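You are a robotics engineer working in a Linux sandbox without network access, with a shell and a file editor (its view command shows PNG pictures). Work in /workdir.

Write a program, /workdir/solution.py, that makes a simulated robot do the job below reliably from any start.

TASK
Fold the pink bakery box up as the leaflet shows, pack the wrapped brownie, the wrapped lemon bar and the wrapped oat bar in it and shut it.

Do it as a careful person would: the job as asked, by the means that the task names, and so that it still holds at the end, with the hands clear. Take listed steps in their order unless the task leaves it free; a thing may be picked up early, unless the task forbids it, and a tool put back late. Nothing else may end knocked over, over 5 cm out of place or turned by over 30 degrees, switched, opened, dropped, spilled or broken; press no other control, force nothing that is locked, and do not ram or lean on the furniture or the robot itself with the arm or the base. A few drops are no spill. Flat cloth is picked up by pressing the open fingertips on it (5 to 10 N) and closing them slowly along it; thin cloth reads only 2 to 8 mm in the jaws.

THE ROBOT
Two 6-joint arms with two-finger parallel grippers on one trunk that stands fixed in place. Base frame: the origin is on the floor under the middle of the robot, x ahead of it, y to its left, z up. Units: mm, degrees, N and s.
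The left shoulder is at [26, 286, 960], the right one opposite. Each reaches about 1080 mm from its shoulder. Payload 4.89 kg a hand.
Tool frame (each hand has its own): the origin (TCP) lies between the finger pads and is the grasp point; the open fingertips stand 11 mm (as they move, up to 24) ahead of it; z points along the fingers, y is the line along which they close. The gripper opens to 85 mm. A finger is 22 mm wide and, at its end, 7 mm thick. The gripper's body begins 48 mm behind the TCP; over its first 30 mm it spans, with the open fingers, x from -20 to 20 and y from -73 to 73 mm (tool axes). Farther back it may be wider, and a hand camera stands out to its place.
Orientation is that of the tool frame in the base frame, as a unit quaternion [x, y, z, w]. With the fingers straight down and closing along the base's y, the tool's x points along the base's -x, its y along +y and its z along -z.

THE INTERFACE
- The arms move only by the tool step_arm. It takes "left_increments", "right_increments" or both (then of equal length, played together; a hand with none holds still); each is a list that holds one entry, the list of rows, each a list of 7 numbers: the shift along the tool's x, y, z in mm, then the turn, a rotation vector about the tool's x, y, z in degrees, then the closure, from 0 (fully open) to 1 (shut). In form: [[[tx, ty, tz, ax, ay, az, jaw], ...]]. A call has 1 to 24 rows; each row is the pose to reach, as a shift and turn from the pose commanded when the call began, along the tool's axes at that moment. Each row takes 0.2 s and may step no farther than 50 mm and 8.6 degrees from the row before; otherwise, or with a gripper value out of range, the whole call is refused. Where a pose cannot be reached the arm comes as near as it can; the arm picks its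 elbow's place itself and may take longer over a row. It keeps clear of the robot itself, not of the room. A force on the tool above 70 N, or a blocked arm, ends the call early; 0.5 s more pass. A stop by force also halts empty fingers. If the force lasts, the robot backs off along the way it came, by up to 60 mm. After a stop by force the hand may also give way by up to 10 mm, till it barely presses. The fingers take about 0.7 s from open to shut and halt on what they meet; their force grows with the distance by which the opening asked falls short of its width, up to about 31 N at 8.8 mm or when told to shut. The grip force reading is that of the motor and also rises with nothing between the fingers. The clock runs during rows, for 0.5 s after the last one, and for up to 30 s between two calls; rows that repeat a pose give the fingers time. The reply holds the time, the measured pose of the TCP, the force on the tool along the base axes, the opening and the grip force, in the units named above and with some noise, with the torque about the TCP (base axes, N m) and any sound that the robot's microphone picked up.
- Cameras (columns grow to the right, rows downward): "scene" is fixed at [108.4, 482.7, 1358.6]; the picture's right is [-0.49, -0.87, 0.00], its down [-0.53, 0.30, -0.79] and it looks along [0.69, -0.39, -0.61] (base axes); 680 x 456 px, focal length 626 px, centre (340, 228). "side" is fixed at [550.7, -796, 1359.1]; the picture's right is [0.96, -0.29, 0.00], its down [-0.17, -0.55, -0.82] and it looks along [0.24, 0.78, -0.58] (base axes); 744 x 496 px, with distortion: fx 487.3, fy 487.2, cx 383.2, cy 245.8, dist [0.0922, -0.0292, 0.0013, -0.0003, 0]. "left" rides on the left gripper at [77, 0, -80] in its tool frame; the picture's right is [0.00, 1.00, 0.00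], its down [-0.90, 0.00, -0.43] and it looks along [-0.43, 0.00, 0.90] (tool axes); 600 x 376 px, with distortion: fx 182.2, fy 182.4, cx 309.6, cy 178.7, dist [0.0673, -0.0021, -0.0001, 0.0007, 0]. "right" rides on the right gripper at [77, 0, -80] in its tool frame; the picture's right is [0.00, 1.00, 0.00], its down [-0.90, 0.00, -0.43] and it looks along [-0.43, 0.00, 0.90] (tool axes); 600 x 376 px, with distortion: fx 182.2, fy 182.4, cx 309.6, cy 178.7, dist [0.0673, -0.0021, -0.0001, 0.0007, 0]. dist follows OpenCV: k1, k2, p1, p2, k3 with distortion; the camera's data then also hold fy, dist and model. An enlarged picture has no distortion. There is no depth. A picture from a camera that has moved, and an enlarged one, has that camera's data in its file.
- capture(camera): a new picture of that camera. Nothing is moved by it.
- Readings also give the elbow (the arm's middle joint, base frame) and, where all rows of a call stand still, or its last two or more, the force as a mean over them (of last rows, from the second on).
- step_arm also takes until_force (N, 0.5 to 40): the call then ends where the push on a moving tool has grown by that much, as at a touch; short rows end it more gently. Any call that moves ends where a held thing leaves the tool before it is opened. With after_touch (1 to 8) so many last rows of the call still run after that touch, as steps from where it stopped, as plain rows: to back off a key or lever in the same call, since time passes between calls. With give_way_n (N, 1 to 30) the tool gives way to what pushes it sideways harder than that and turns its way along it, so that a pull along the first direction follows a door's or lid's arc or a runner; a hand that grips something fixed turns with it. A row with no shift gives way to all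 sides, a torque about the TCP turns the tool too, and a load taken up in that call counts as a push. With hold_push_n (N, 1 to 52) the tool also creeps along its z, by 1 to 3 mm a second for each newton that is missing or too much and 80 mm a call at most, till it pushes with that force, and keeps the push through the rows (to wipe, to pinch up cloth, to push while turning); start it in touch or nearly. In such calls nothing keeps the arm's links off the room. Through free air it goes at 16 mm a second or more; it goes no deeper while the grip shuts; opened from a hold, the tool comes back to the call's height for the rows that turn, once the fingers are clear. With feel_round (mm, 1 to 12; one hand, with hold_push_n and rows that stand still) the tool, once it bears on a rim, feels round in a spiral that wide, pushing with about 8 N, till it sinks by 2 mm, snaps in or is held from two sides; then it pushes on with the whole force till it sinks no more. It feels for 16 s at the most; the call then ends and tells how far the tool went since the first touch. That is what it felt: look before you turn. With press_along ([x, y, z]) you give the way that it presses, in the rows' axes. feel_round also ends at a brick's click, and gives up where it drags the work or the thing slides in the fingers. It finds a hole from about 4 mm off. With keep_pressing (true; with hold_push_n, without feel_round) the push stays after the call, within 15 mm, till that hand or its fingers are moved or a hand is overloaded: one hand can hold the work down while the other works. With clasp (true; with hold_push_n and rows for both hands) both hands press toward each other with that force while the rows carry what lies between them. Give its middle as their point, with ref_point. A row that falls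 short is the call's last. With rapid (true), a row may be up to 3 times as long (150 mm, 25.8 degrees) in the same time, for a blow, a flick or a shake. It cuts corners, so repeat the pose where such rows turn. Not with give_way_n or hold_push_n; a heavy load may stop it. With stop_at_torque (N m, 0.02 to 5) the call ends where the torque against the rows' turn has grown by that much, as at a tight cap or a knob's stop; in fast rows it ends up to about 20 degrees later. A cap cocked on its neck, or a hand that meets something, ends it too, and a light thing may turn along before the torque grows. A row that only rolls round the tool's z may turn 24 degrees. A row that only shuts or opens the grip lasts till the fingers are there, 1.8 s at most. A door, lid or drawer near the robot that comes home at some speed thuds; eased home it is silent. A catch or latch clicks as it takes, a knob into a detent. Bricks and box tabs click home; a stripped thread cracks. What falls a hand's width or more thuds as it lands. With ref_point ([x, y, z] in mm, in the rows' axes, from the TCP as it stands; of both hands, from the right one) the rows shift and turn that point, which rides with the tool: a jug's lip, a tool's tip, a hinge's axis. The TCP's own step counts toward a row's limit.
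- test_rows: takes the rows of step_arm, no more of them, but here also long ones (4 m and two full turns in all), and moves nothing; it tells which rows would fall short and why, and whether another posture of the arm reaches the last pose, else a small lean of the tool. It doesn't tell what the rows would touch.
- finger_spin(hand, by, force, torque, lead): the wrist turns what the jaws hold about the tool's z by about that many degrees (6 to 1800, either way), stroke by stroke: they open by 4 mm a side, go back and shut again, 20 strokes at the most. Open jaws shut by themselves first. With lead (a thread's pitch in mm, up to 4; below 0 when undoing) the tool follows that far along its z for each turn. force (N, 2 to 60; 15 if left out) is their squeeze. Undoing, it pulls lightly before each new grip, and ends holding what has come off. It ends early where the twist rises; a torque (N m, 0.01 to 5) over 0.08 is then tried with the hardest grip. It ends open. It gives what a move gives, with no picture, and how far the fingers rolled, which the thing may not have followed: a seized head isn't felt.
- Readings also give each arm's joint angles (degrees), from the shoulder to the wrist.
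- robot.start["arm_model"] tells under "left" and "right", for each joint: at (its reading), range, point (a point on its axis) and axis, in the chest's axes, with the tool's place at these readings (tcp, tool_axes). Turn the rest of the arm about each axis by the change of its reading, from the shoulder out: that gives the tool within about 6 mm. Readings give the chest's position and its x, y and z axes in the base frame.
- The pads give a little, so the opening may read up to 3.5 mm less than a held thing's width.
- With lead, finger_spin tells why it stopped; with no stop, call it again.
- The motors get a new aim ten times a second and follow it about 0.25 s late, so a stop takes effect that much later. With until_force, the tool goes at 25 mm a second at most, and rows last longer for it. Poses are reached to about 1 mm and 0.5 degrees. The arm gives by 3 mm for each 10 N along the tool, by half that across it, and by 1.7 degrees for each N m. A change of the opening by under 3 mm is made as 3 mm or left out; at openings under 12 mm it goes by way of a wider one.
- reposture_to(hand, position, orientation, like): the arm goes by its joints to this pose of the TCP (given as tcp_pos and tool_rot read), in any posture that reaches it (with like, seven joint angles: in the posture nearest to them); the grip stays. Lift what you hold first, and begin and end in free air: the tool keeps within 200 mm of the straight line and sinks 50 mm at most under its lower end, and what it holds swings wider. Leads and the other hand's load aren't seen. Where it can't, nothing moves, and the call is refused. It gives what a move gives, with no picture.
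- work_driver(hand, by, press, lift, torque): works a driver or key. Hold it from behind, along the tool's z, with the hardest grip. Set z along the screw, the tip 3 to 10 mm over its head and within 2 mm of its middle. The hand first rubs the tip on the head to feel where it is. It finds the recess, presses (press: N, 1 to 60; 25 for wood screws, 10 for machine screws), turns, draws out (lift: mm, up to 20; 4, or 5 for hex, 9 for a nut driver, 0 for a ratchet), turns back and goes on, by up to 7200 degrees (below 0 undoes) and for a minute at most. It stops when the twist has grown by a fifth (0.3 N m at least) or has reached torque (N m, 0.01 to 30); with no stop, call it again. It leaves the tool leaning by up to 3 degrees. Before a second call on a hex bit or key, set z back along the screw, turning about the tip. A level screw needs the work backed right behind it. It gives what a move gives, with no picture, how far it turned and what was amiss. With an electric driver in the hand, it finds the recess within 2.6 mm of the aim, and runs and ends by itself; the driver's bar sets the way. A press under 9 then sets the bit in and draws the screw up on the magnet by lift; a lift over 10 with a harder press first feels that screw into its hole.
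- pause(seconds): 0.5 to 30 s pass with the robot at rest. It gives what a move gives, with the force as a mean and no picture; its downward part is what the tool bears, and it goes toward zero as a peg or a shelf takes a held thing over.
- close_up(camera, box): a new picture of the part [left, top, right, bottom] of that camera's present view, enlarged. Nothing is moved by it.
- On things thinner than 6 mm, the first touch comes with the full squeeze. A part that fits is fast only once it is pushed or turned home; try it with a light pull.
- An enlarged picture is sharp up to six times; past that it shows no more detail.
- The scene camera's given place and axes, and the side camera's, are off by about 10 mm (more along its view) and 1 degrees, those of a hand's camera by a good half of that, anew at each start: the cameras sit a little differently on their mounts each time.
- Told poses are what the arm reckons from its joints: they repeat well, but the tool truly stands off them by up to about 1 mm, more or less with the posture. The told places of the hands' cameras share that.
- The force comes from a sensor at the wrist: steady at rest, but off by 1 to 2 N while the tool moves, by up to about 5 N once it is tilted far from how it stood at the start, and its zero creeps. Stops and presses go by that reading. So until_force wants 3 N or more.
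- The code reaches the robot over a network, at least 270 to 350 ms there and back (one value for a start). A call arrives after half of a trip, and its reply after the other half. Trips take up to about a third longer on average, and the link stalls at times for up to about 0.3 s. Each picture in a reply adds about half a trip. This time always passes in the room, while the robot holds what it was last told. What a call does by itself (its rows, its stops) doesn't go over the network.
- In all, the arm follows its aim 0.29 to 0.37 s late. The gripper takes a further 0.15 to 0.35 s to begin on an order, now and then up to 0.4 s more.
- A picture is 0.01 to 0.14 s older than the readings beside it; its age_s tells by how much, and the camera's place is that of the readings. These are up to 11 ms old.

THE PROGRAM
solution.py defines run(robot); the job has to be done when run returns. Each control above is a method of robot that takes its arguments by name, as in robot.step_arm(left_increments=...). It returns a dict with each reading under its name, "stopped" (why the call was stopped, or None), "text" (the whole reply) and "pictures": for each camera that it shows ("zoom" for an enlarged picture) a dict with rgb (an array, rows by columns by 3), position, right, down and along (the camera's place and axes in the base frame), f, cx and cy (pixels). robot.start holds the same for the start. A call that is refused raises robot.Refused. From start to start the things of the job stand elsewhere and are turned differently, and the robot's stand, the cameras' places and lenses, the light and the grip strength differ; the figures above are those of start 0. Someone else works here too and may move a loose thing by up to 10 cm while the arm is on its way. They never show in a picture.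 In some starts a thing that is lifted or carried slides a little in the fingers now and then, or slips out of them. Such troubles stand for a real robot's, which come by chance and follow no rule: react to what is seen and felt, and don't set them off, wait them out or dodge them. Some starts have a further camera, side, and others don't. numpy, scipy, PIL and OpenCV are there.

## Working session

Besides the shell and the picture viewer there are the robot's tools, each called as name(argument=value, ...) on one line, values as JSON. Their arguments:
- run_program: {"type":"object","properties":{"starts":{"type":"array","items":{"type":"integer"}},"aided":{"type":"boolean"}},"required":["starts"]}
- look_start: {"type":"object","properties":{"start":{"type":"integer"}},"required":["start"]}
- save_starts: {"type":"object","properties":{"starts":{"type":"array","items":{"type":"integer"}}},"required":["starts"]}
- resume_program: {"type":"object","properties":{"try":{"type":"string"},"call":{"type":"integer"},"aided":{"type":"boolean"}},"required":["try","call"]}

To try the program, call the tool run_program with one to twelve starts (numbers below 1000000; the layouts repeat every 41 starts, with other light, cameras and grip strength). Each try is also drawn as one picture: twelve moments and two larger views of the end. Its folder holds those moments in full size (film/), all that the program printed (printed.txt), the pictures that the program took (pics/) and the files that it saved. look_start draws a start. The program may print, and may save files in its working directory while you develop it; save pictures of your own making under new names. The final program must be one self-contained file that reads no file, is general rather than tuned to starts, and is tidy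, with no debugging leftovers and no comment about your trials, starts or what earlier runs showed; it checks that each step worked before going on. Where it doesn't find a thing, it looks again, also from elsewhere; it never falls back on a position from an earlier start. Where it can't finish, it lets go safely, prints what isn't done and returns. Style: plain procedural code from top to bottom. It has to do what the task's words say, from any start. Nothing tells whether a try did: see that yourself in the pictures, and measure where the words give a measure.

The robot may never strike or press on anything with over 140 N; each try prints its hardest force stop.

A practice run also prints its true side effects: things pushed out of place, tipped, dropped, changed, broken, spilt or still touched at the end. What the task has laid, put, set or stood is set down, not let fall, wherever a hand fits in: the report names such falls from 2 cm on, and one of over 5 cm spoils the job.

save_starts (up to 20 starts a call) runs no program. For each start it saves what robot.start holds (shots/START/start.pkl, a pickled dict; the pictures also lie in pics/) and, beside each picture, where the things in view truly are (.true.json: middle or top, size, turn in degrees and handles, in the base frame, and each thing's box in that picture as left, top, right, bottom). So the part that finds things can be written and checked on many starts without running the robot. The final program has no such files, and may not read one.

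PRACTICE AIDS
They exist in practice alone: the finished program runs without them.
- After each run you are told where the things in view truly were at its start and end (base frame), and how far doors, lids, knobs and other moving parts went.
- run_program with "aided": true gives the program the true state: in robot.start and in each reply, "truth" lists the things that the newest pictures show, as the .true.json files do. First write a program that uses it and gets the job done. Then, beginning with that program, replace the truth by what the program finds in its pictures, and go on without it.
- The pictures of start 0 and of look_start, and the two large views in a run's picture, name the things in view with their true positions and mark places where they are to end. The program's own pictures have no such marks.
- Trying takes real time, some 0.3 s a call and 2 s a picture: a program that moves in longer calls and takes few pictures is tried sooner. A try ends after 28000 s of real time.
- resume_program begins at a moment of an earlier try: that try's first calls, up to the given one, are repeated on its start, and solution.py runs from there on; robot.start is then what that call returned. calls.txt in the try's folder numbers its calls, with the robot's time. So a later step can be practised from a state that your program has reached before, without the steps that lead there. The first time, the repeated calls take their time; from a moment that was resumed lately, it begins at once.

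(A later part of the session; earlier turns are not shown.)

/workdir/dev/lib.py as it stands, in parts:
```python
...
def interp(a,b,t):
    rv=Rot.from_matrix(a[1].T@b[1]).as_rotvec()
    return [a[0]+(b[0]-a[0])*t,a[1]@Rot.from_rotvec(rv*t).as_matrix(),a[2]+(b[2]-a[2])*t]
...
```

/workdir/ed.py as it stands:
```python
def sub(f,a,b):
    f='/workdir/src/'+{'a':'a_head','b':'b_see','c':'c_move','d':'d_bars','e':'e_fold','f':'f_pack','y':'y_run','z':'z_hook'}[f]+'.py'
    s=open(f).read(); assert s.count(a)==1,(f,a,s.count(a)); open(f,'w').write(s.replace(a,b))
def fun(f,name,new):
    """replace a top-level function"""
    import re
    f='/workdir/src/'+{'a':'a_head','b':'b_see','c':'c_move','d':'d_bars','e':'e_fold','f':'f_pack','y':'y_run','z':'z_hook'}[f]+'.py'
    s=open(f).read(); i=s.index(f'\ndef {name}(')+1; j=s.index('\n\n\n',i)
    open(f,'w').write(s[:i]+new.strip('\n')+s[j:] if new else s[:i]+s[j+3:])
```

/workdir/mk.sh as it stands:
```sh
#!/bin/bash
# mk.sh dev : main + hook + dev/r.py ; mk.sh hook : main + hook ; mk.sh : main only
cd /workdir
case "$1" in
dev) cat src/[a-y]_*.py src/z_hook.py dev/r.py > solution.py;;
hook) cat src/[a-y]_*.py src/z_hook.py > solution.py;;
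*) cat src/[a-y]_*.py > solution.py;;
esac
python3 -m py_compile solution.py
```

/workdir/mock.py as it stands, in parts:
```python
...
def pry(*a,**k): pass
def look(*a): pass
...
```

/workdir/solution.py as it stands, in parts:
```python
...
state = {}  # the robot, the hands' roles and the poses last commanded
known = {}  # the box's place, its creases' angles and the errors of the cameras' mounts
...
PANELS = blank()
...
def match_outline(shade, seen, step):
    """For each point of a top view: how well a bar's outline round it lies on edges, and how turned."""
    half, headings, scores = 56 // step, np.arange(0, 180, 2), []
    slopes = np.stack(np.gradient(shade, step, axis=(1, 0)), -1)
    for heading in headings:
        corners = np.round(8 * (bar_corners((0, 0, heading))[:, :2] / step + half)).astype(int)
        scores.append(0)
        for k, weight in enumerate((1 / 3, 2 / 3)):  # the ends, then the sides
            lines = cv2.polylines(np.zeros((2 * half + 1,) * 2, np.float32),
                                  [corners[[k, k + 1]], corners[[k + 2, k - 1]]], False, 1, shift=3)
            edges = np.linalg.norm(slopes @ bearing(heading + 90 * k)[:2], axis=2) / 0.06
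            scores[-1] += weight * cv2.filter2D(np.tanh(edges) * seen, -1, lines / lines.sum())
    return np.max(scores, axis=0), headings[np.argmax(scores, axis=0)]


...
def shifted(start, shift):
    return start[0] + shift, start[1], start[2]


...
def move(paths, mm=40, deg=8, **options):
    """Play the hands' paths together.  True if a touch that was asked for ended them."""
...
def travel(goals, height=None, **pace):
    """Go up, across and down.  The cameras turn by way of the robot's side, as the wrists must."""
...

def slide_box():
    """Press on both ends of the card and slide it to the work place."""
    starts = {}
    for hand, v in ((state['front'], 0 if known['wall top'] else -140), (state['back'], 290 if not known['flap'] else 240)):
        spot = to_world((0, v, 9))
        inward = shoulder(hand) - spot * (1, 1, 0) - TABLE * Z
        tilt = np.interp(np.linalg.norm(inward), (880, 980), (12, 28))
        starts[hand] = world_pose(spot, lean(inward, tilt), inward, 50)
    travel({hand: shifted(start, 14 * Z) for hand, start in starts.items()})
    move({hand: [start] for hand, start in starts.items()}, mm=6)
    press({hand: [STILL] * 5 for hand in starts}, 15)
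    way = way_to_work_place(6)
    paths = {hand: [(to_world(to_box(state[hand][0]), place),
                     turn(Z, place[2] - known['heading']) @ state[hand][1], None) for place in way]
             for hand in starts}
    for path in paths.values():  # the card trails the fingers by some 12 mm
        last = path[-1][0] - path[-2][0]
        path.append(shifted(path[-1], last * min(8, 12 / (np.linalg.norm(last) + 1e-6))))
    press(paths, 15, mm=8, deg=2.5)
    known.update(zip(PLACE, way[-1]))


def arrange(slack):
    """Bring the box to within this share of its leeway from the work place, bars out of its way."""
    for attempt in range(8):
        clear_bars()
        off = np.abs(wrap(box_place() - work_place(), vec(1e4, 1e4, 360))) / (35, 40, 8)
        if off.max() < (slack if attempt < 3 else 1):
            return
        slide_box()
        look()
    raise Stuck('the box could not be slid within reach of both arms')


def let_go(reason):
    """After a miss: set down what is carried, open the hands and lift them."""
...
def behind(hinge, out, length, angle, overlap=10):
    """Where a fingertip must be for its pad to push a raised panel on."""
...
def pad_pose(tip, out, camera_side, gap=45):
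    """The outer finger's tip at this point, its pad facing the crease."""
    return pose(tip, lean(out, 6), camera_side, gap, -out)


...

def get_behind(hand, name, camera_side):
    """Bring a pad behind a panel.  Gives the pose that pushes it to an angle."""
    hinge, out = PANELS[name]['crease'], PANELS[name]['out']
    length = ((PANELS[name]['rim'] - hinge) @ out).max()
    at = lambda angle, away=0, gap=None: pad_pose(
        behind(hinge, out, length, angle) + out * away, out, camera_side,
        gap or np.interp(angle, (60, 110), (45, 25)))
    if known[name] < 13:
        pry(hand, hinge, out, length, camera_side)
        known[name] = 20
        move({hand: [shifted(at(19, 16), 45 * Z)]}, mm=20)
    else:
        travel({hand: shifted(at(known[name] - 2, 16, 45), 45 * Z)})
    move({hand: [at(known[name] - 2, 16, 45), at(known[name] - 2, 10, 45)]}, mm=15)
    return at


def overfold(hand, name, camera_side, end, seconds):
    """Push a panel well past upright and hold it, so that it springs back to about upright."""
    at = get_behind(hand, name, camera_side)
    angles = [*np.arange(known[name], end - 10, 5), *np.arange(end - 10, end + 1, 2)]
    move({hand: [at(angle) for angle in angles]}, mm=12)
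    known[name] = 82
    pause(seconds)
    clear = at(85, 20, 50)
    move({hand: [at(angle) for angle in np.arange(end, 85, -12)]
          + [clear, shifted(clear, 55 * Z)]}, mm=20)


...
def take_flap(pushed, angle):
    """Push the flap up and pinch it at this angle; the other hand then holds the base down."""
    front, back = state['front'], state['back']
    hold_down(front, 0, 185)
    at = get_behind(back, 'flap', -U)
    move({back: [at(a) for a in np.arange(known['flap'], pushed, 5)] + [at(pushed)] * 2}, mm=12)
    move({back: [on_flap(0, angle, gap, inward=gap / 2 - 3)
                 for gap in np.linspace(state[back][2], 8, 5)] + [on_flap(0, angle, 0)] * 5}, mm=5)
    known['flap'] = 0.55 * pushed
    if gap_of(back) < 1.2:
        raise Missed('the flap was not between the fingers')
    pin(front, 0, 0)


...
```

```bash
cd /workdir && ls runs | head -8; ls runs/001*/ runs/001*/pics runs/002*/pics | head -50; cat mont.py | head -20
```

```text
003_start6
004_start14
005_start14
006_start14
007_start14
008_start14
009_start14
010_start14
import sys
from PIL import Image, ImageDraw
def mont(files,out,cols=2,scale=1.0):
    ims=[Image.open(f).convert('RGB') for f in files]
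    if scale!=1: ims=[m.resize((int(m.width*scale),int(m.height*scale)),Image.LANCZOS) for m in ims]
    W=max(m.width for m in ims);H=max(m.height for m in ims)
    rows=(len(ims)+cols-1)//cols
    o=Image.new('RGB',(W*cols,H*rows))
    for i,m in enumerate(ims):
        d=ImageDraw.Draw(m); t=files[i].split('/')[-1]; d.rectangle([0,0,7*len(t),12],fill=(0,0,0)); d.text((2,0),t,fill=(255,255,0))
        o.paste(m,((i%cols)*W,(i//cols)*H))
    o.save(out)
if __name__=='__main__':
    mont(sys.argv[4:],sys.argv[1],int(sys.argv[2]),float(sys.argv[3]))ls: cannot access 'runs/001*/': No such file or directory
ls: cannot access 'runs/001*/pics': No such file or directory
ls: cannot access 'runs/002*/pics': No such file or directory
```

```bash
cd /workdir && ls runs/003_start6 runs/003_start6/pics; python3 mont.py /tmp/m.png 3 0.55 runs/003_start6/pics/00[1-6]_zoom.png
```

```text
runs/003_start6:
calls.txt
film
film.png
pics
printed.txt
solution.py
z_a.png
z_b.png
z_c.png
z_d.png
z_e.png
z_f.png
z_g.png
z_h.png
z_i.png
z_j.png

runs/003_start6/pics:
000_left.json
000_left.png
000_right.json
000_right.png
000_scene.json
000_scene.png
000_side.json
000_side.png
001_zoom.json
001_zoom.png
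002_zoom.json
002_zoom.png
003_zoom.json
003_zoom.png
004_zoom.json
004_zoom.png
005_zoom.json
005_zoom.png
006_zoom.json
006_zoom.png
007_zoom.json
007_zoom.png
008_zoom.json
008_zoom.png
009_zoom.json
009_zoom.png
011_zoom.json
011_zoom.png
```

View /tmp/m.png

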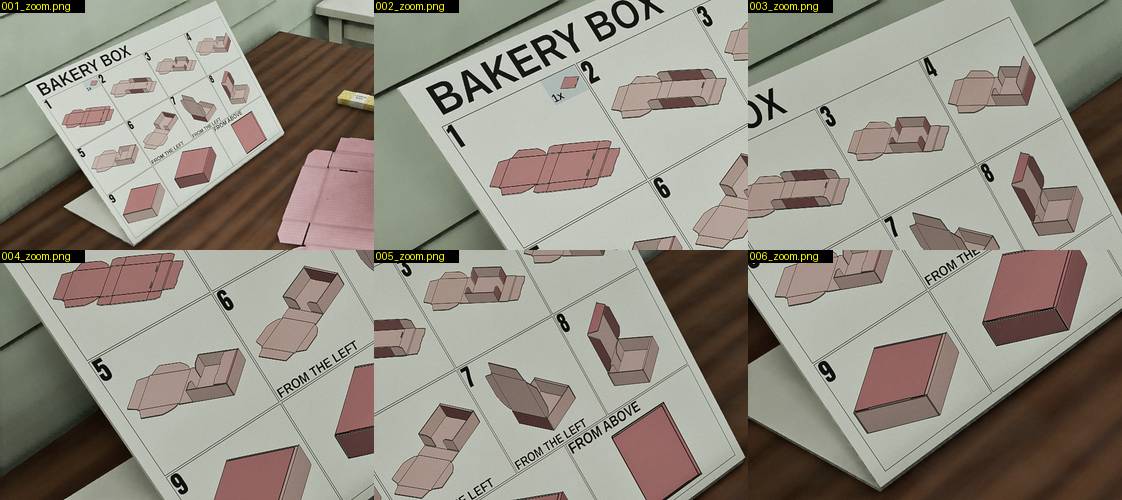

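```bash
cd /workdir && cat > /tmp/e4.py <<'EOF'
from ed import *
fun('e','get_behind','''
def push_up(hand, name, camera_side, end):
    """Get a pad behind a panel and push it to this angle.  Gives the pad's pose for any angle."""
    hinge, out = PANELS[name]['crease'], PANELS[name]['out']
    length = ((PANELS[name]['rim'] - hinge) @ out).max()

    def at(angle, away=0, gap=None):
        return pad_pose(behind(hinge, out, length, angle) + out * away, out, camera_side,
                        gap or np.interp(angle, (60, 110), (45, 25)))

    if known[name] < 13:
        pry(hand, hinge, out, length, camera_side)
        move({hand: [shifted(at(18, 16), 45 * Z)]}, mm=20)
    else:
        travel({hand: shifted(at(18, 16), 45 * Z)})
    move({hand: [at(18, 16), at(18, 10)]}, mm=15)
    angles = [*np.arange(20, end - 10, 5), *np.arange(end - 10, end + 1, 2)]
    move({hand: [at(angle) for angle in angles]}, mm=12)
    return at
''')
sub('e','''    at = get_behind(hand, name, camera_side)
    angles = [*np.arange(known[name], end - 10, 5), *np.arange(end - 10, end + 1, 2)]
    move({hand: [at(angle) for angle in angles]}, mm=12)
''','''    at = push_up(hand, name, camera_side, end)
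''')
sub('e','''    at = get_behind(back, 'flap', -U)
    move({back: [at(a) for a in np.arange(known['flap'], pushed, 5)] + [at(pushed)] * 2}, mm=12)
''','''    push_up(back, 'flap', -U, pushed)
''')
sub('b','''    """For each point of a top view: how well a bar's outline round it lies on edges, and how turned."""''',
 '''    """For each point of a top view: how well a bar's outline fits there, and at what heading."""''')
sub('b','''            lines = cv2.polylines(np.zeros((2 * half + 1,) * 2, np.float32),
                                  [corners[[k, k + 1]], corners[[k + 2, k - 1]]], False, 1, shift=3)
''','''            pair = [corners[[k, k + 1]], corners[[k + 2, k - 1]]]
            lines = cv2.polylines(np.zeros((2 * half + 1,) * 2, np.float32), pair, False, 1, shift=3)
'''.replace("np.zeros((2 * half + 1,) * 2, np.float32)","canvas.copy()"))
sub('b','''    slopes = np.stack(np.gradient(shade, step, axis=(1, 0)), -1)
''','''    slopes = np.stack(np.gradient(shade, step, axis=(1, 0)), -1)
    canvas = np.zeros((2 * half + 1, 2 * half + 1), np.float32)
''')
sub('d','''    for hand, v in ((state['front'], 0 if known['wall top'] else -140), (state['back'], 290 if not known['flap'] else 240)):
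''','''    ends = {state['front']: 0 if known['wall top'] else -140,
            state['back']: 240 if known['flap'] else 290}
    for hand, v in ends.items():
''')
sub('d','''        slide_box()
        look()
''','''        try:
            slide_box()
        except Missed as reason:
            let_go(reason)
        look()
''')
sub('d','''"""Bring the box to within this share of its leeway from the work place, bars out of its way."""''',
 '''"""Clear the bars away and bring the box to the work place, within this share of its leeway."""''')
EOF
PYTHONPATH=/workdir python3 /tmp/e4.py && python3 mock.py && ./mk.sh && awk 'length>99{print FILENAME": "FNR": "length}' solution.py; wc solution.py; python3 -m pyflakes solution.py 2>&1 | head
```

```text
fold_sides 78 21; fold_ears 119 33; fold_front 116 44; stand_back_wall 59 19; fold_wings 65 16; fold_flap 51 17; <lambda> 43 16; spread_bars 15 4; <lambda> 14 5; shut_lid 66 19; 
fold_sides 79 21; fold_ears 119 33; fold_front 116 44; stand_back_wall 59 19; fold_wings 65 16; fold_flap 51 17; <lambda> 40 15; spread_bars 15 4; <lambda> 14 5; shut_lid 66 19; 
 1316  7282 55669 solution.py
python3.13: No module named pyflakes
```

```bash
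cd /workdir && ./mk.sh && wc -l solution.py && python3 mock.py 2>&1 | tail -5; ls runs | tail -15
```

```text
1316 solution.py
fold_sides 78 21; fold_ears 119 33; fold_front 116 44; stand_back_wall 59 19; fold_wings 65 16; fold_flap 51 17; <lambda> 43 16; spread_bars 15 4; <lambda> 14 5; shut_lid 66 19; 
fold_sides 79 21; fold_ears 119 33; fold_front 116 44; stand_back_wall 59 19; fold_wings 65 16; fold_flap 51 17; <lambda> 40 15; spread_bars 15 4; <lambda> 14 5; shut_lid 66 19; 
040_start35
040_start9
041_start1
041_start14
042_start12
043_start14
043_start23
043_start24
043_start29
043_start3
043_start35
043_start4
043_start6
043_start7
043_start8
```

```bash
cd /workdir && sed -n 1,470p solution.py
```

```text
"""Fold the pink bakery box, pack the three wrapped bars in it and shut it.

Box coordinates: the origin is on the table under the middle of the base; u runs away
from the robot, v toward the lid, z up.  The "front" hand works at the front wall's end
of the blank, the "back" hand at the lid's end.  Units are mm, degrees and N.
"""
from contextlib import suppress

import cv2
import numpy as np
from scipy.spatial.transform import Rotation

HANDS = ('left', 'right')
X, Y, Z = np.eye(3)
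U, V = X, Y
TABLE = 740.0
SIDES = {'near': -1, 'far': 1}
PLACE = ['x', 'y', 'heading']
STILL = (None, None, None)
LANES = np.arange(-86, 87, 2)  # strips of the box's floor, by their u

state = {}  # the robot, the hands' roles and the poses last commanded
known = {}  # the box's place, its creases' angles and the errors of the cameras' mounts


class Missed(Exception):
    """A try at a step went wrong; look and try again."""


class Stuck(Exception):
    """The job cannot go on."""


# ---------------------------------------------------------------- geometry

def vec(*values):
    return np.array(values, float)


def unit(vector):
    return vector / np.linalg.norm(vector)


def turn(axis, degrees):
    return Rotation.from_rotvec(unit(axis) * np.radians(degrees)).as_matrix()


def bearing(degrees):
    return vec(np.cos(np.radians(degrees)), np.sin(np.radians(degrees)), 0)


def wrap(degrees, period=360):
    return (degrees + period / 2) % period - period / 2


def box_place():
    return vec(*(known[name] for name in PLACE))


def box_frame(place=None):
    """The box's origin and axes.  They are mirrored where the lid lies to the right."""
    x, y, heading = box_place() if place is None else place
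    along = bearing(heading)
    return vec(x, y, TABLE), np.column_stack([state['mirror'] * np.cross(along, Z), along, Z])


def to_world(points, place=None):
    origin, axes = box_frame(place)
    return origin + np.asarray(points, float) @ axes.T


def to_box(points, place=None):
    origin, axes = box_frame(place)
    return (np.asarray(points, float) - origin) @ axes


# ---------------------------------------------------------------- the blank

def panel(parent, crease, outward, corners):
    """A flat panel: its crease's middle, the way it sticks out and points round its rim."""
    rim = [np.linspace(a, b, max(2, int(np.hypot(*np.subtract(b, a)) / 7)), endpoint=False)
           for a, b in zip(corners, corners[1:] + corners[:1])]
    rim = np.vstack(rim)
    return {'parent': parent, 'crease': vec(*crease, 1.5), 'out': outward,
            'rim': np.column_stack([rim, np.full(len(rim), 1.5)])}


def blank():
    def strip(parent, start, end, width, end_width):
        corners = [(-width, start), (width, start), (end_width, end), (-end_width, end)]
        return panel(parent, (0, start), np.sign(end - start) * V, corners)

    panels = {
        'base': strip(None, -86.6, 86.6, 91.4, 91.4),
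        'front wall': strip('base', -86.6, -139.6, 93, 93),
        'wall top': strip('front wall', -139.6, -146.3, 89, 89),
        'inner wall': strip('wall top', -146.3, -197, 89, 86),
        'back wall': strip('base', 86.6, 139.6, 91.4, 91.4),
        'lid': strip('back wall', 139.6, 302.7, 87.1, 87.1),
        'flap': strip('lid', 302.7, 347, 82, 70),
    }
    side = [(91.4, -84.7), (144.7, -84.7), (144.7, 84.7), (91.4, 84.7)]
    ear = [(94.7, 83.2), (143, 83.2), (143, 125), (133, 144), (94.7, 144)]
    wing = [(87.1, 144), (96, 145.5), (106, 152), (116, 165), (131.5, 193), (131.5, 278),
            (87.1, 295)]
    for name, s in SIDES.items():
        panels[f'{name} side'] = panel('base', (s * 91.4, -25), s * U,
                                       [(s * u, v) for u, v in side])
        panels[f'{name} wing'] = panel('lid', (s * 87.1, 245), s * U,
                                       [(s * u, v) for u, v in wing])
        for end, t in (('front', -1), ('back', 1)):
            panels[f'{name} {end} ear'] = panel(f'{name} side', (s * 91.4, t * 83.2), t * V,
                                                [(s * u, t * v) for u, v in ear])
    return panels


PANELS = blank()


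def box_rims(eye=None):
    """Each panel's rim as the box is now folded; with an eye, that of the face it sees."""
    origin, axes = box_frame()
    placed, rims = {None: (axes, origin)}, []
    for name, part in PANELS.items():
        axes, origin = placed[part['parent']]
        if known[name]:
            fold = turn(np.cross(part['out'], Z), known[name])
            axes, origin = axes @ fold, origin + axes @ (part['crease'] - fold @ part['crease'])
        placed[name] = axes, origin
        rim = origin + part['rim'] @ axes.T
        if eye is not None:
            rim = rim + 1.5 * axes[:, 2] * np.sign((eye - rim[0]) @ axes[:, 2])
        rims.append(rim)
    return rims


# ---------------------------------------------------------------- seeing

def mount(hand):
    """The names of a hand camera's three shifts and three turns."""
    return [f'{hand} {kind} {axis}' for kind in ('shift', 'turn') for axis in 'xyz']


def classify(pic, hand):
    """Add the wood's colour and a map: 1 for pink card, -1 for the rest, 0 for black fingers."""
    smooth = cv2.GaussianBlur(pic['rgb'].astype(np.float32), (0, 0), 1.0)
    red, green, blue = np.moveaxis(np.log(smooth + 8), 2, 0)
    magenta, warmth, lit = red + blue - 2 * green, red - blue, smooth[..., 0] > 45
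    wood = lit & (warmth >= np.percentile(warmth[lit], 75))
    colour = np.median(smooth[wood], axis=0)
    black = (smooth[..., 0] < 0.36 * colour[0]).astype(np.uint8)
    black = cv2.dilate(cv2.erode(black, np.ones((7, 7))), np.ones((13, 13)))
    pink = np.where(magenta > np.median(magenta[wood]) + 0.11, 1, -1) * (black == 0)
    return dict(pic, hand=hand, smooth=smooth, wood=colour, pink=pink.astype(np.float32))


def capture(hand):
    return classify(state['robot'].capture(camera=hand)['pictures'][hand], hand)


def camera(pic):
    """A picture's place and axes, corrected for its camera's mount."""
    error = vec(*(known[name] for name in mount(pic['hand'])))
    axes = np.column_stack([pic['right'], pic['down'], pic['along']])
    return (pic['position'] + axes @ error[:3],
            axes @ Rotation.from_rotvec(np.radians(error[3:])).as_matrix())


def project(pic, points):
    eye, axes = camera(pic)
    seen = (points - eye) @ axes
    x, y = np.moveaxis(seen[..., :2] / np.maximum(seen[..., 2:], 1), -1, 0)
    k1, k2, p1, p2, k3 = pic.get('dist', np.zeros(5))
    r2 = np.minimum(x * x + y * y, 6)
    gain = 1 + r2 * (k1 + r2 * (k2 + r2 * k3))
    x, y = (x * gain + 2 * p1 * x * y + p2 * (r2 + 2 * x * x),
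            y * gain + 2 * p2 * x * y + p1 * (r2 + 2 * y * y))
    pixels = np.stack([pic['f'] * x + pic['cx'], pic.get('fy', pic['f']) * y + pic['cy']], -1)
    return np.clip(pixels - 0.5, -3000, 3000)


def sample(image, pixels):
    return cv2.remap(image, pixels.astype(np.float32), None, cv2.INTER_LINEAR)


def grid(middle, half_x, half_y, step, height):
    """Points of a level plane: x grows with the column, y with the row."""
    x, y = np.meshgrid(np.arange(-half_x, half_x + 1, step), np.arange(-half_y, half_y + 1, step))
    return np.dstack([middle[0] + x, middle[1] + y, np.full(x.shape, TABLE + height)])


def filled(outlines, shape):
    mask = np.zeros(shape, np.float32)
    for outline in outlines:
        cv2.fillPoly(mask, [np.round(outline * 8).astype(np.int32)], 1, shift=3)
    return mask


def box_outlines(pic):
    rims = box_rims(camera(pic)[0])
    return np.split(project(pic, np.vstack(rims)), np.cumsum([len(rim) for rim in rims])[:-1])


def search_box(pics, headings):
    """Place the box roughly: slide its shadow, cast from the camera, over the pink seen."""
    step, half = 5, 90
    plane = grid((750, 0), 300 + step * half, 450 + step * half, step, 3)
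    seen = sum(sample(pic['pink'], project(pic, plane)) for pic in pics)
    eye, best = camera(pics[0])[0], (-np.inf,)
    for known['heading'] in headings:
        shadows = [eye + (rim - eye) * (eye[2] - TABLE - 3) / (eye[2] - rim[:, 2:])
                   for rim in box_rims()]
        shape = filled([(s[:, :2] - box_place()[:2]) / step + half for s in shadows],
                       (2 * half + 1, 2 * half + 1))
        pattern = 2 * shape - cv2.dilate(shape, np.ones((7, 7)))
        _, score, _, (col, row) = cv2.minMaxLoc(cv2.matchTemplate(seen, pattern, cv2.TM_CCORR))
        best = max(best, (score, *plane[row + half, col + half, :2], known['heading']))
    known.update(zip(PLACE, best[1:]))


def search_crease(pic, name):
    """Take the angle of a crease at which the box covers most pink and least else."""
    expected, best = known[name], (-np.inf,)
    for known[name] in range(0, 121, 4):
        cover = (filled(box_outlines(pic), pic['pink'].shape) * pic['pink']).sum()
        best = max(best, (cover - 0.5 * abs(known[name] - expected), known[name]))
    known[name] = best[1]


def match_edges(pic, reach):
    """Pair points of the box's silhouette with the card's edge within `reach` pixels."""
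    outlines = box_outlines(pic)
    normals = []
    for outline in outlines:
        along = np.roll(outline, -1, 0) - np.roll(outline, 1, 0)
        outward = np.sign(cv2.contourArea(outline.astype(np.float32), True))
        normals.append(outward * along[:, ::-1] * (1, -1))
    points, normals = np.vstack(outlines), np.vstack(normals)
    normals /= np.linalg.norm(normals, axis=1, keepdims=True) + 1e-9
    offsets = np.arange(-reach - 3, reach + 3.1, 0.5)
    lines = points[:, None] + offsets[:, None] * normals[:, None]
    model = sample(filled(outlines, pic['pink'].shape), lines)
    pink, colour = sample(pic['pink'], lines), sample(pic['smooth'], lines)
    visible = ((model[:, (offsets >= 1.5) & (offsets <= 5)].max(1) == 0)
               & (model[:, offsets == -2.5][:, 0] > 0.9)
               & (np.abs(pink[:, np.abs(offsets) <= 4]).max(1) > 0.9)
               & ((pink[:, np.abs(offsets) <= 4] == 0).sum(1) == 0))
    index, edges = [], []
    for i in np.flatnonzero(visible):
        drop = np.convolve(pink[i], [-1] * 6 + [0] + [1] * 6, 'valid') / 12
        k = np.argmax(drop - 0.01 * np.abs(offsets[6:-6]))
        if drop[k] > 0.6:
            run = colour[i, k:k + 13] - colour[i, k + 12]
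            share = np.clip(run @ run[0] / (run[0] @ run[0] + 1e-9), 0, 1)
            index.append(i)
            edges.append(points[i] + normals[i] * (offsets[k] + 0.5 * share.sum() - 0.25))
    return index, np.reshape(edges, (-1, 2)), normals[index], visible.sum()


def fit_box(pics, names):
    """Fit the named values to the card's edges; give the share of the silhouette that agrees."""
    def misfit():
        return np.concatenate([((np.vstack(box_outlines(pic))[index] - edges) * normals).sum(1)
                               for pic, (index, edges, normals, _) in zip(pics, matches)])

    spread = vec(*(0.5 if ' turn ' in name else 5 if ' shift ' in name else 10 for name in names))
    start = vec(*(known[name] for name in names))
    for reach in (10, 7, 5, 3, 3, 3):
        matches = [match_edges(pic, reach) for pic in pics]
        errors, slopes = misfit(), []
        for name in names:
            known[name] += 0.05
            slopes.append((misfit() - errors) / 0.05)
            known[name] -= 0.05
        slopes, now = np.array(slopes), vec(*(known[name] for name in names))
        weighted = slopes / (1 + (errors * 4 / reach) ** 2)
        change = np.linalg.solve(weighted @ slopes.T + np.diag(4 / spread ** 2),
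                                 weighted @ errors + 4 * (now - start) / spread ** 2)
        known.update(zip(names, now - change))
    return (np.abs(misfit()) < 1.5).sum() / max(40, sum(match[3] for match in matches))


def bar_corners(bar, margin=0):
    along, across = bearing(bar[2]) * (50 + margin), bearing(bar[2] + 90) * (20 + margin)
    return vec(bar[0], bar[1], TABLE) + [along + across, along - across, -along - across,
                                         across - along]


def match_outline(shade, seen, step):
    """For each point of a top view: how well a bar's outline fits there, and at what heading."""
    half, headings, scores = 56 // step, np.arange(0, 180, 2), []
    slopes = np.stack(np.gradient(shade, step, axis=(1, 0)), -1)
    canvas = np.zeros((2 * half + 1, 2 * half + 1), np.float32)
    for heading in headings:
        corners = np.round(8 * (bar_corners((0, 0, heading))[:, :2] / step + half)).astype(int)
        scores.append(0)
        for k, weight in enumerate((1 / 3, 2 / 3)):  # the ends, then the sides
            pair = [corners[[k, k + 1]], corners[[k + 2, k - 1]]]
            lines = cv2.polylines(canvas.copy(), pair, False, 1, shift=3)
            edges = np.linalg.norm(slopes @ bearing(heading + 90 * k)[:2], axis=2) / 0.06
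            scores[-1] += weight * cv2.filter2D(np.tanh(edges) * seen, -1, lines / lines.sum())
    return np.max(scores, axis=0), headings[np.argmax(scores, axis=0)]


def find_bars(pic, middle, half_x, half_y):
    """The bars (x, y, heading) that lie flat: outlines round a bright band, on wood or card."""
    step, edge = 2, 38
    plane = grid(middle, half_x + step * edge, half_y + step * edge, step, 17)
    pixels = project(pic, plane)
    colour, pink = sample(pic['smooth'], pixels), sample(pic['pink'], pixels)
    red, green, blue = np.moveaxis(np.log((colour + 8) / (pic['wood'] + 8)), 2, 0)
    fingers = (pink == 0) & (pixels[..., 1] > 320 - 1.7 * np.abs(pixels[..., 0] - pic['cx']))
    seen = cv2.erode((~fingers & (colour[..., 0] > 0)).astype(np.uint8), np.ones((5, 5)))
    wood = (pink < 0) & (blue - red < 0.42)
    ground = cv2.medianBlur(np.where(wood, colour[..., 1], pic['wood'][1]).astype(np.uint8), 75)
    bright = (pink < 0) & (colour[..., 1] + 8 > 1.42 * (ground + 8.0))
    bright = cv2.morphologyEx(bright.astype(np.float32), cv2.MORPH_CLOSE, np.ones((5, 5)))
    scores, headings = match_outline(np.dstack([green, 2 * (blue - red)]), seen, step)
    scores *= cv2.blur(bright, (11, 11))
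    bars = []
    while scores.max() > 0.6:
        spot = np.unravel_index(scores.argmax(), scores.shape)
        bar = vec(*plane[spot][:2], headings[spot])
        inner, outer = (filled([(bar_corners(bar, margin) - plane[0, 0])[:, :2] / step],
                               wood.shape) > 0 for margin in (10, 26))
        ring = outer & ~inner
        score = scores[spot] - 0.5 * ((seen == 0) | (pink < 0) & ~wood)[ring].mean()
        if score > 0.6 and (np.abs(bar[:2] - middle[:2]) < (half_x, half_y)).all():
            bars.append(bar)
        scores[inner] = 0
    return bars


# ---------------------------------------------------------------- moving
# A pose is (place of the TCP, the tool's axes, opening); None keeps what is commanded.

def other(hand):
    return HANDS[hand == 'left']


def own(hand):
    """The direction, in box axes, of the end of the blank at which this hand works."""
    return -V if hand == state['front'] else V


def shoulder(hand):
    """Where the arm's first axis meets the plane of the table."""
    point = vec(*state['robot'].start['arm_model'][hand]['point'][0])
    return vec(*(point + state['robot'].start['chest position'])[:2], TABLE)


def within_reach(hand, point, reach):
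    """A point of the table, drawn toward the shoulder if it lies farther off than this."""
    out = point - shoulder(hand)
    return shoulder(hand) + unit(out) * min(reach, np.linalg.norm(out))


def lean(toward, degrees):
    """The direction of fingers that point down from a wrist that leans `toward`."""
    return -Z * np.cos(np.radians(degrees)) - unit(toward) * np.sin(np.radians(degrees))


def tip_length(gap):
    """How far the fingertips stand ahead of the TCP."""
    return np.sqrt(57.1 ** 2 - (gap / 2 - 5.5) ** 2) - 32.2


def world_pose(tip, pointing, camera_side, gap):
    x = unit(camera_side - pointing * (camera_side @ pointing))
    axes = np.column_stack([x, np.cross(pointing, x), pointing])
    return tip - pointing * tip_length(gap), axes, gap


def pose(tip, pointing, camera_side, gap, pad=None):
    """A pose in box axes.  `tip` lies between the fingertips, or on the one that faces `pad`."""
    axes = box_frame()[1]
    place, tool, _ = world_pose(to_world(tip), axes @ pointing, axes @ camera_side, gap)
    if pad is not None:
        place = place + tool[:, 1] * np.sign(tool[:, 1] @ axes @ pad) * gap / 2
    return place, tool, gap


def shifted(start, shift):
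    return start[0] + shift, start[1], start[2]


def measured(hand):
    readings = state['readings']
    return (vec(*readings[hand + '_tcp_pos']),
            Rotation.from_quat(readings[hand + '_tool_rot']).as_matrix(), state[hand][2])


def tip_of(hand):
    place, tool, gap = measured(hand)
    return to_box(place + tool[:, 2] * tip_length(gap))


def force_on(hand):
    return vec(*state['readings'][hand + '_contact_force']) @ box_frame()[1]


def gap_of(hand):
    return state['readings'][hand + '_finger_gap']


def squeeze_of(hand):
    return state['readings'][hand + '_grasp_force']


def twist(start, end):
    return Rotation.from_matrix(start[1].T @ end[1]).as_rotvec(degrees=True)


def spaced(paths, mm, deg):
    """Cut the hands' paths into equally many rows of at most `mm` and `deg`."""
    rows = {hand: [state[hand]] for hand in paths}
    for i in range(max(map(len, paths.values()))):
        legs = {}
        for hand, path in paths.items():
            start, end = rows[hand][-1], path[min(i, len(path) - 1)]
            legs[hand] = start, [a if b is None else b for a, b in zip(start, end)]
        count = max(max(np.linalg.norm(b[0] - a[0]) / mm, np.linalg.norm(twist(a, b)) / deg)
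                    for a, b in legs.values())
        count = max(1, int(np.ceil(count - 1e-6)))
        for hand, (a, b) in legs.items():
            for share in np.arange(1, count + 1) / count:
                part = Rotation.from_rotvec(twist(a, b) * share, degrees=True).as_matrix()
                rows[hand].append((a[0] + (b[0] - a[0]) * share, a[1] @ part, b[2]))
    return {hand: poses[1:] for hand, poses in rows.items()}


def note(reply):
    state['readings'].update(reply)
    state['clicks'] += reply['text'].count('click')
    return reply


def follow_commands():
    """A stop resets both arms' commands; where the force does not explain an offset, adopt it."""
    for hand in set(HANDS) - state['pressing']:
        place = measured(hand)[0]
        if np.linalg.norm(place - state[hand][0]) > 2.2 + 0.5 * np.linalg.norm(force_on(hand)):
            state[hand] = place, *state[hand][1:]


def move(paths, mm=40, deg=8, **options):
    """Play the hands' paths together.  True if a touch that was asked for ended them."""
    while all(paths.values()):
        rows = spaced(paths, mm, deg)
        call = {hand: poses[:24] for hand, poses in rows.items()}
        increments = {
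            hand + '_increments': [[[*((p[0] - state[hand][0]) @ state[hand][1]).tolist(),
                                     *twist(state[hand], p).tolist(),
                                     float(np.clip(1 - p[2] / 85, 0, 1))] for p in poses]]
            for hand, poses in call.items()}
        reply = note(state['robot'].step_arm(**increments, **options))
        for hand, poses in call.items():
            state[hand] = poses[-1]
            if reply['stopped'] or 'hold_push_n' in options:
                state[hand] = measured(hand)
        if 'out of reach' in reply['text'] or 'approached' in reply['text']:
            raise Missed('a pose is out of reach')
        follow_commands()
        if not reply['stopped']:
            paths = {hand: poses[24:] for hand, poses in rows.items()}
        elif 'as was asked' in reply['text']:
            return True
        elif 'left the tool' in reply['text']:
            # Fingers that leave the card, or set a bar down, also count as having lost a load.
            left = [sum(np.linalg.norm(call[h][i][0] - state[h][0])
```

run_program(starts=[40,51,56,58,59,60,62,66,73,78])

```text
start 40: the program ran to its end; ended at 1003 s after 366 calls; force stops 0; side effects: none; picture: runs/044_start40/film.png
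truly, at the start (base frame, mm): pink bakery box middle [735.0, -52.0, 741.0], turned 168.0 degrees; wrapped brownie middle [631.0, -474.0, 749.0], turned 132.0 degrees; pink bakery box inside top [735.0, -54.0, 743.0], turned 168.0 degrees; wrapped lemon bar middle [946.0, -503.0, 749.0], turned 51.0 degrees; wrapped oat bar middle [739.0, 301.0, 749.0], turned 73.0 degrees; pink bakery box right front ear middle [644.0, 83.0, 741.0], turned to -0.0 degrees (shut 90.0, open 0.0); pink bakery box inner wall middle [772.0, 116.0, 741.0], turned to -0.0 degrees (shut 90.0, open 0.0); pink bakery box lid flap middle [665.0, -369.0, 741.0], turned to 0.0 degrees (shut 90.0, open 0.0); pink bakery box wall top middle [766.0, 88.0, 741.0], turned to -0.0 degrees (shut 90.0, open 0.0); pink bakery box front wall middle [760.0, 58.0, 741.0], turned to -0.0 degrees (shut 90.0, open 0.0); pink bakery box right lid wing middle [582.0, -249.0, 741.0], turned to 0.0 degrees (shut 90.0, open 0.0); pink bakery box lid middle [688.0, -268.0, 741.0], turned to 0.0 degrees (shut 90.0, open 0.0); pink bakery box right side middle [620.0, -27.0, 741.0], turned to 0.0 degrees (shut 90.0, open 0.0); pink bakery box left lid wing middle [792.0, -295.0, 741.0], turned to 0.0 degrees (shut 90.0, open 0.0); pink bakery box left front ear middle [875.0, 32.0, 741.0], turned to -0.0 degrees (shut 90.0, open 0.0); pink bakery box back wall middle [711.0, -163.0, 741.0], turned to -0.0 degrees (shut 90.0, open 0.0)
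truly, at the end (base frame, mm): pink bakery box middle [704.0, 108.0, 741.0], turned -179.0 degrees; wrapped brownie middle [763.0, 110.0, 752.0], turned -88.0 degrees; pink bakery box inside top [704.0, 107.0, 743.0], turned -179.0 degrees; wrapped lemon bar middle [707.0, 109.0, 752.0], turned 91.0 degrees; wrapped oat bar middle [651.0, 110.0, 752.0], turned -90.0 degrees; pink bakery box lid middle [704.0, 101.0, 792.0], turned to 93.8 degrees (shut 90.0, open 0.0); pink bakery box back wall middle [706.0, 21.0, 768.0], turned to 87.7 degrees (shut 90.0, open 0.0); pink bakery box left back ear middle [768.0, 26.0, 768.0], turned to 89.5 degrees (shut 90.0, open 0.0); pink bakery box left lid wing middle [790.0, 105.0, 772.0], turned to 94.9 degrees (shut 90.0, open 0.0); pink bakery box left side middle [796.0, 110.0, 768.0], turned to 89.6 degrees (shut 90.0, open 0.0); pink bakery box wall top middle [703.0, 192.0, 794.0], turned to 92.4 degrees (shut 90.0, open 0.0); pink bakery box right back ear middle [643.0, 24.0, 768.0], turned to 89.5 degrees (shut 90.0, open 0.0); pink bakery box right lid wing middle [619.0, 103.0, 772.0], turned to 94.4 degrees (shut 90.0, open 0.0); pink bakery box right side middle [613.0, 107.0, 768.0], turned to 89.6 degrees (shut 90.0, open 0.0); pink bakery box lid flap middle [703.0, 184.0, 768.0], turned to 85.9 degrees (shut 90.0, open 0.0); pink bakery box inner wall middle [703.0, 188.0, 768.0], turned to 86.8 degrees (shut 90.0, open 0.0)
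truly, parts that move: pink bakery box right front ear turns from 90 (shut) to 0 (open) degrees: -0 at the start, -27.9 to 144.5 on the way, 89.6 at the end; pink bakery box inner wall turns from 90 (shut) to 0 (open) degrees: -0 at the start, -0 to 120.7 on the way, 86.8 at the end; pink bakery box lid flap turns from 90 (shut) to 0 (open) degrees: 0 at the start, 0 to 103.4 on the way, 85.9 at the end; pink bakery box wall top turns from 90 (shut) to 0 (open) degrees: -0 at the start, -0.1 to 95.1 on the way, 92.4 at the end; pink bakery box front wall turns from 90 (shut) to 0 (open) degrees: -0 at the start, -0.1 to 90.8 on the way, 89.5 at the end; pink bakery box right lid wing turns from 90 (shut) to 0 (open) degrees: 0 at the start, 0 to 159 on the way, 94.4 at the end; pink bakery box lid turns from 90 (shut) to 0 (open) degrees: 0 at the start, -1 to 93.9 on the way, 93.8 at the end; pink bakery box right side turns from 90 (shut) to 0 (open) degrees: 0 at the start, 0 to 146.6 on the way, 89.6 at the end
The box is folded, packed and shut.

start 51: the program ran to its end; ended at 971 s after 359 calls; force stops 0; side effects: none; picture: runs/044_start51/film.png
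truly, at the start (base frame, mm): pink bakery box middle [773.0, -70.0, 741.0], turned 25.0 degrees; wrapped brownie middle [739.0, -384.0, 749.0], turned -125.0 degrees; pink bakery box inside top [772.0, -68.0, 743.0], turned 25.0 degrees; wrapped lemon bar middle [944.0, -369.0, 749.0], turned -60.0 degrees; wrapped oat bar middle [737.0, 347.0, 749.0], turned 26.0 degrees; pink bakery box left lid wing middle [580.0, 87.0, 741.0], turned to 0.0 degrees (shut 90.0, open 0.0); pink bakery box lid middle [679.0, 130.0, 741.0], turned to -0.0 degrees (shut 90.0, open 0.0); pink bakery box left back ear middle [618.0, -19.0, 741.0], turned to 0.0 degrees (shut 90.0, open 0.0); pink bakery box lid flap middle [635.0, 224.0, 741.0], turned to 0.0 degrees (shut 90.0, open 0.0); pink bakery box left front ear middle [714.0, -222.0, 741.0], turned to -0.0 degrees (shut 90.0, open 0.0); pink bakery box back wall middle [725.0, 32.0, 741.0], turned to -0.0 degrees (shut 90.0, open 0.0); pink bakery box right lid wing middle [775.0, 179.0, 741.0], turned to 0.0 degrees (shut 90.0, open 0.0); pink bakery box left side middle [666.0, -120.0, 741.0], turned to 0.0 degrees (shut 90.0, open 0.0); pink bakery box right back ear middle [832.0, 82.0, 741.0], turned to 0.0 degrees (shut 90.0, open 0.0); pink bakery box inner wall middle [847.0, -226.0, 741.0], turned to -0.0 degrees (shut 90.0, open 0.0); pink bakery box wall top middle [834.0, -200.0, 741.0], turned to -0.0 degrees (shut 90.0, open 0.0)
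truly, at the end (base frame, mm): pink bakery box middle [716.0, -110.0, 741.0], turned 1.0 degrees; wrapped brownie middle [661.0, -111.0, 752.0], turned -88.0 degrees; pink bakery box inside top [716.0, -108.0, 743.0], turned 1.0 degrees; wrapped lemon bar middle [774.0, -110.0, 752.0], turned 90.0 degrees; wrapped oat bar middle [718.0, -112.0, 752.0], turned -88.0 degrees; pink bakery box lid middle [716.0, -103.0, 792.0], turned to 93.7 degrees (shut 90.0, open 0.0); pink bakery box back wall middle [714.0, -22.0, 768.0], turned to 87.7 degrees (shut 90.0, open 0.0); pink bakery box right back ear middle [777.0, -25.0, 768.0], turned to 89.5 degrees (shut 90.0, open 0.0); pink bakery box right lid wing middle [801.0, -104.0, 772.0], turned to 95.5 degrees (shut 90.0, open 0.0); pink bakery box wall top middle [718.0, -193.0, 794.0], turned to 93.0 degrees (shut 90.0, open 0.0); pink bakery box right side middle [808.0, -108.0, 768.0], turned to 89.7 degrees (shut 90.0, open 0.0); pink bakery box left back ear middle [652.0, -28.0, 768.0], turned to 89.5 degrees (shut 90.0, open 0.0); pink bakery box left lid wing middle [630.0, -107.0, 772.0], turned to 93.1 degrees (shut 90.0, open 0.0); pink bakery box left side middle [624.0, -112.0, 768.0], turned to 89.7 degrees (shut 90.0, open 0.0); pink bakery box lid flap middle [717.0, -185.0, 768.0], turned to 86.1 degrees (shut 90.0, open 0.0); pink bakery box inner wall middle [718.0, -190.0, 768.0], turned to 86.2 degrees (shut 90.0, open 0.0)
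truly, parts that move: pink bakery box left lid wing turns from 90 (shut) to 0 (open) degrees: 0 at the start, 0 to 156.7 on the way, 93.1 at the end; pink bakery box lid turns from 90 (shut) to 0 (open) degrees: -0 at the start, -1 to 93.7 on the way, 93.7 at the end; pink bakery box left back ear turns from 90 (shut) to 0 (open) degrees: 0 at the start, -19.8 to 146.9 on the way, 89.5 at the end; pink bakery box lid flap turns from 90 (shut) to 0 (open) degrees: 0 at the start, 0 to 103.7 on the way, 86.1 at the end; pink bakery box left front ear turns from 90 (shut) to 0 (open) degrees: -0 at the start, -19.8 to 144.4 on the way, 89.6 at the end; pink bakery box back wall turns from 90 (shut) to 0 (open) degrees: -0 at the start, -1.2 to 90.5 on the way, 87.7 at the end; pink bakery box right lid wing turns from 90 (shut) to 0 (open) degrees: 0 at the start, 0 to 161.1 on the way, 95.5 at the end; pink bakery box left side turns from 90 (shut) to 0 (open) degrees: 0 at the start, 0 to 143.3 on the way, 89.7 at the end
The box is folded, packed and shut.

start 56: the program ran to its end; ended at 1014 s after 372 calls; force stops 0; side effects: none; picture: runs/044_start56/film.png
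truly, at the start (base frame, mm): pink bakery box middle [755.0, -74.0, 741.0], turned 16.0 degrees; wrapped brownie middle [596.0, -274.0, 749.0], turned 97.0 degrees; pink bakery box inside top [754.0, -73.0, 743.0], turned 16.0 degrees; wrapped lemon bar middle [862.0, -399.0, 749.0], turned -5.0 degrees; wrapped oat bar middle [658.0, 455.0, 749.0], turned -129.0 degrees; pink bakery box left lid wing middle [590.0, 112.0, 741.0], turned to 0.0 degrees (shut 90.0, open 0.0); pink bakery box left front ear middle [672.0, -215.0, 741.0], turned to -0.0 degrees (shut 90.0, open 0.0); pink bakery box lid middle [694.0, 139.0, 741.0], turned to 0.0 degrees (shut 90.0, open 0.0); pink bakery box left back ear middle [610.0, 2.0, 741.0], turned to 0.0 degrees (shut 90.0, open 0.0); pink bakery box lid flap middle [666.0, 238.0, 741.0], turned to 0.0 degrees (shut 90.0, open 0.0); pink bakery box inner wall middle [802.0, -240.0, 741.0], turned to -0.0 degrees (shut 90.0, open 0.0); pink bakery box back wall middle [724.0, 35.0, 741.0], turned to -0.0 degrees (shut 90.0, open 0.0); pink bakery box wall top middle [794.0, -212.0, 741.0], turned to -0.0 degrees (shut 90.0, open 0.0); pink bakery box front wall middle [786.0, -183.0, 741.0], turned to -0.0 degrees (shut 90.0, open 0.0); pink bakery box left side middle [641.0, -107.0, 741.0], turned to 0.0 degrees (shut 90.0, open 0.0); pink bakery box right lid wing middle [797.0, 171.0, 741.0], turned to 0.0 degrees (shut 90.0, open 0.0)
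truly, at the end (base frame, mm): pink bakery box middle [713.0, -100.0, 741.0], turned 0.0 degrees; wrapped brownie middle [658.0, -99.0, 752.0], turned -88.0 degrees; pink bakery box inside top [713.0, -98.0, 743.0], turned 0.0 degrees; wrapped lemon bar middle [770.0, -97.0, 752.0], turned 90.0 degrees; wrapped oat bar middle [714.0, -100.0, 752.0], turned 90.0 degrees; pink bakery box lid middle [713.0, -93.0, 791.0], turned to 94.4 degrees (shut 90.0, open 0.0); pink bakery box back wall middle [712.0, -12.0, 768.0], turned to 87.8 degrees (shut 90.0, open 0.0); pink bakery box right back ear middle [774.0, -16.0, 768.0], turned to 89.5 degrees (shut 90.0, open 0.0); pink bakery box right lid wing middle [798.0, -95.0, 771.0], turned to 95.3 degrees (shut 90.0, open 0.0); pink bakery box wall top middle [714.0, -183.0, 794.0], turned to 91.5 degrees (shut 90.0, open 0.0); pink bakery box right side middle [804.0, -99.0, 768.0], turned to 89.7 degrees (shut 90.0, open 0.0); pink bakery box left back ear middle [650.0, -17.0, 768.0], turned to 89.5 degrees (shut 90.0, open 0.0); pink bakery box left lid wing middle [627.0, -96.0, 771.0], turned to 93.4 degrees (shut 90.0, open 0.0); pink bakery box left side middle [621.0, -100.0, 768.0], turned to 89.7 degrees (shut 90.0, open 0.0); pink bakery box lid flap middle [713.0, -175.0, 766.0], turned to 85.2 degrees (shut 90.0, open 0.0); pink bakery box inner wall middle [713.0, -179.0, 768.0], turned to 87.9 degrees (shut 90.0, open 0.0)
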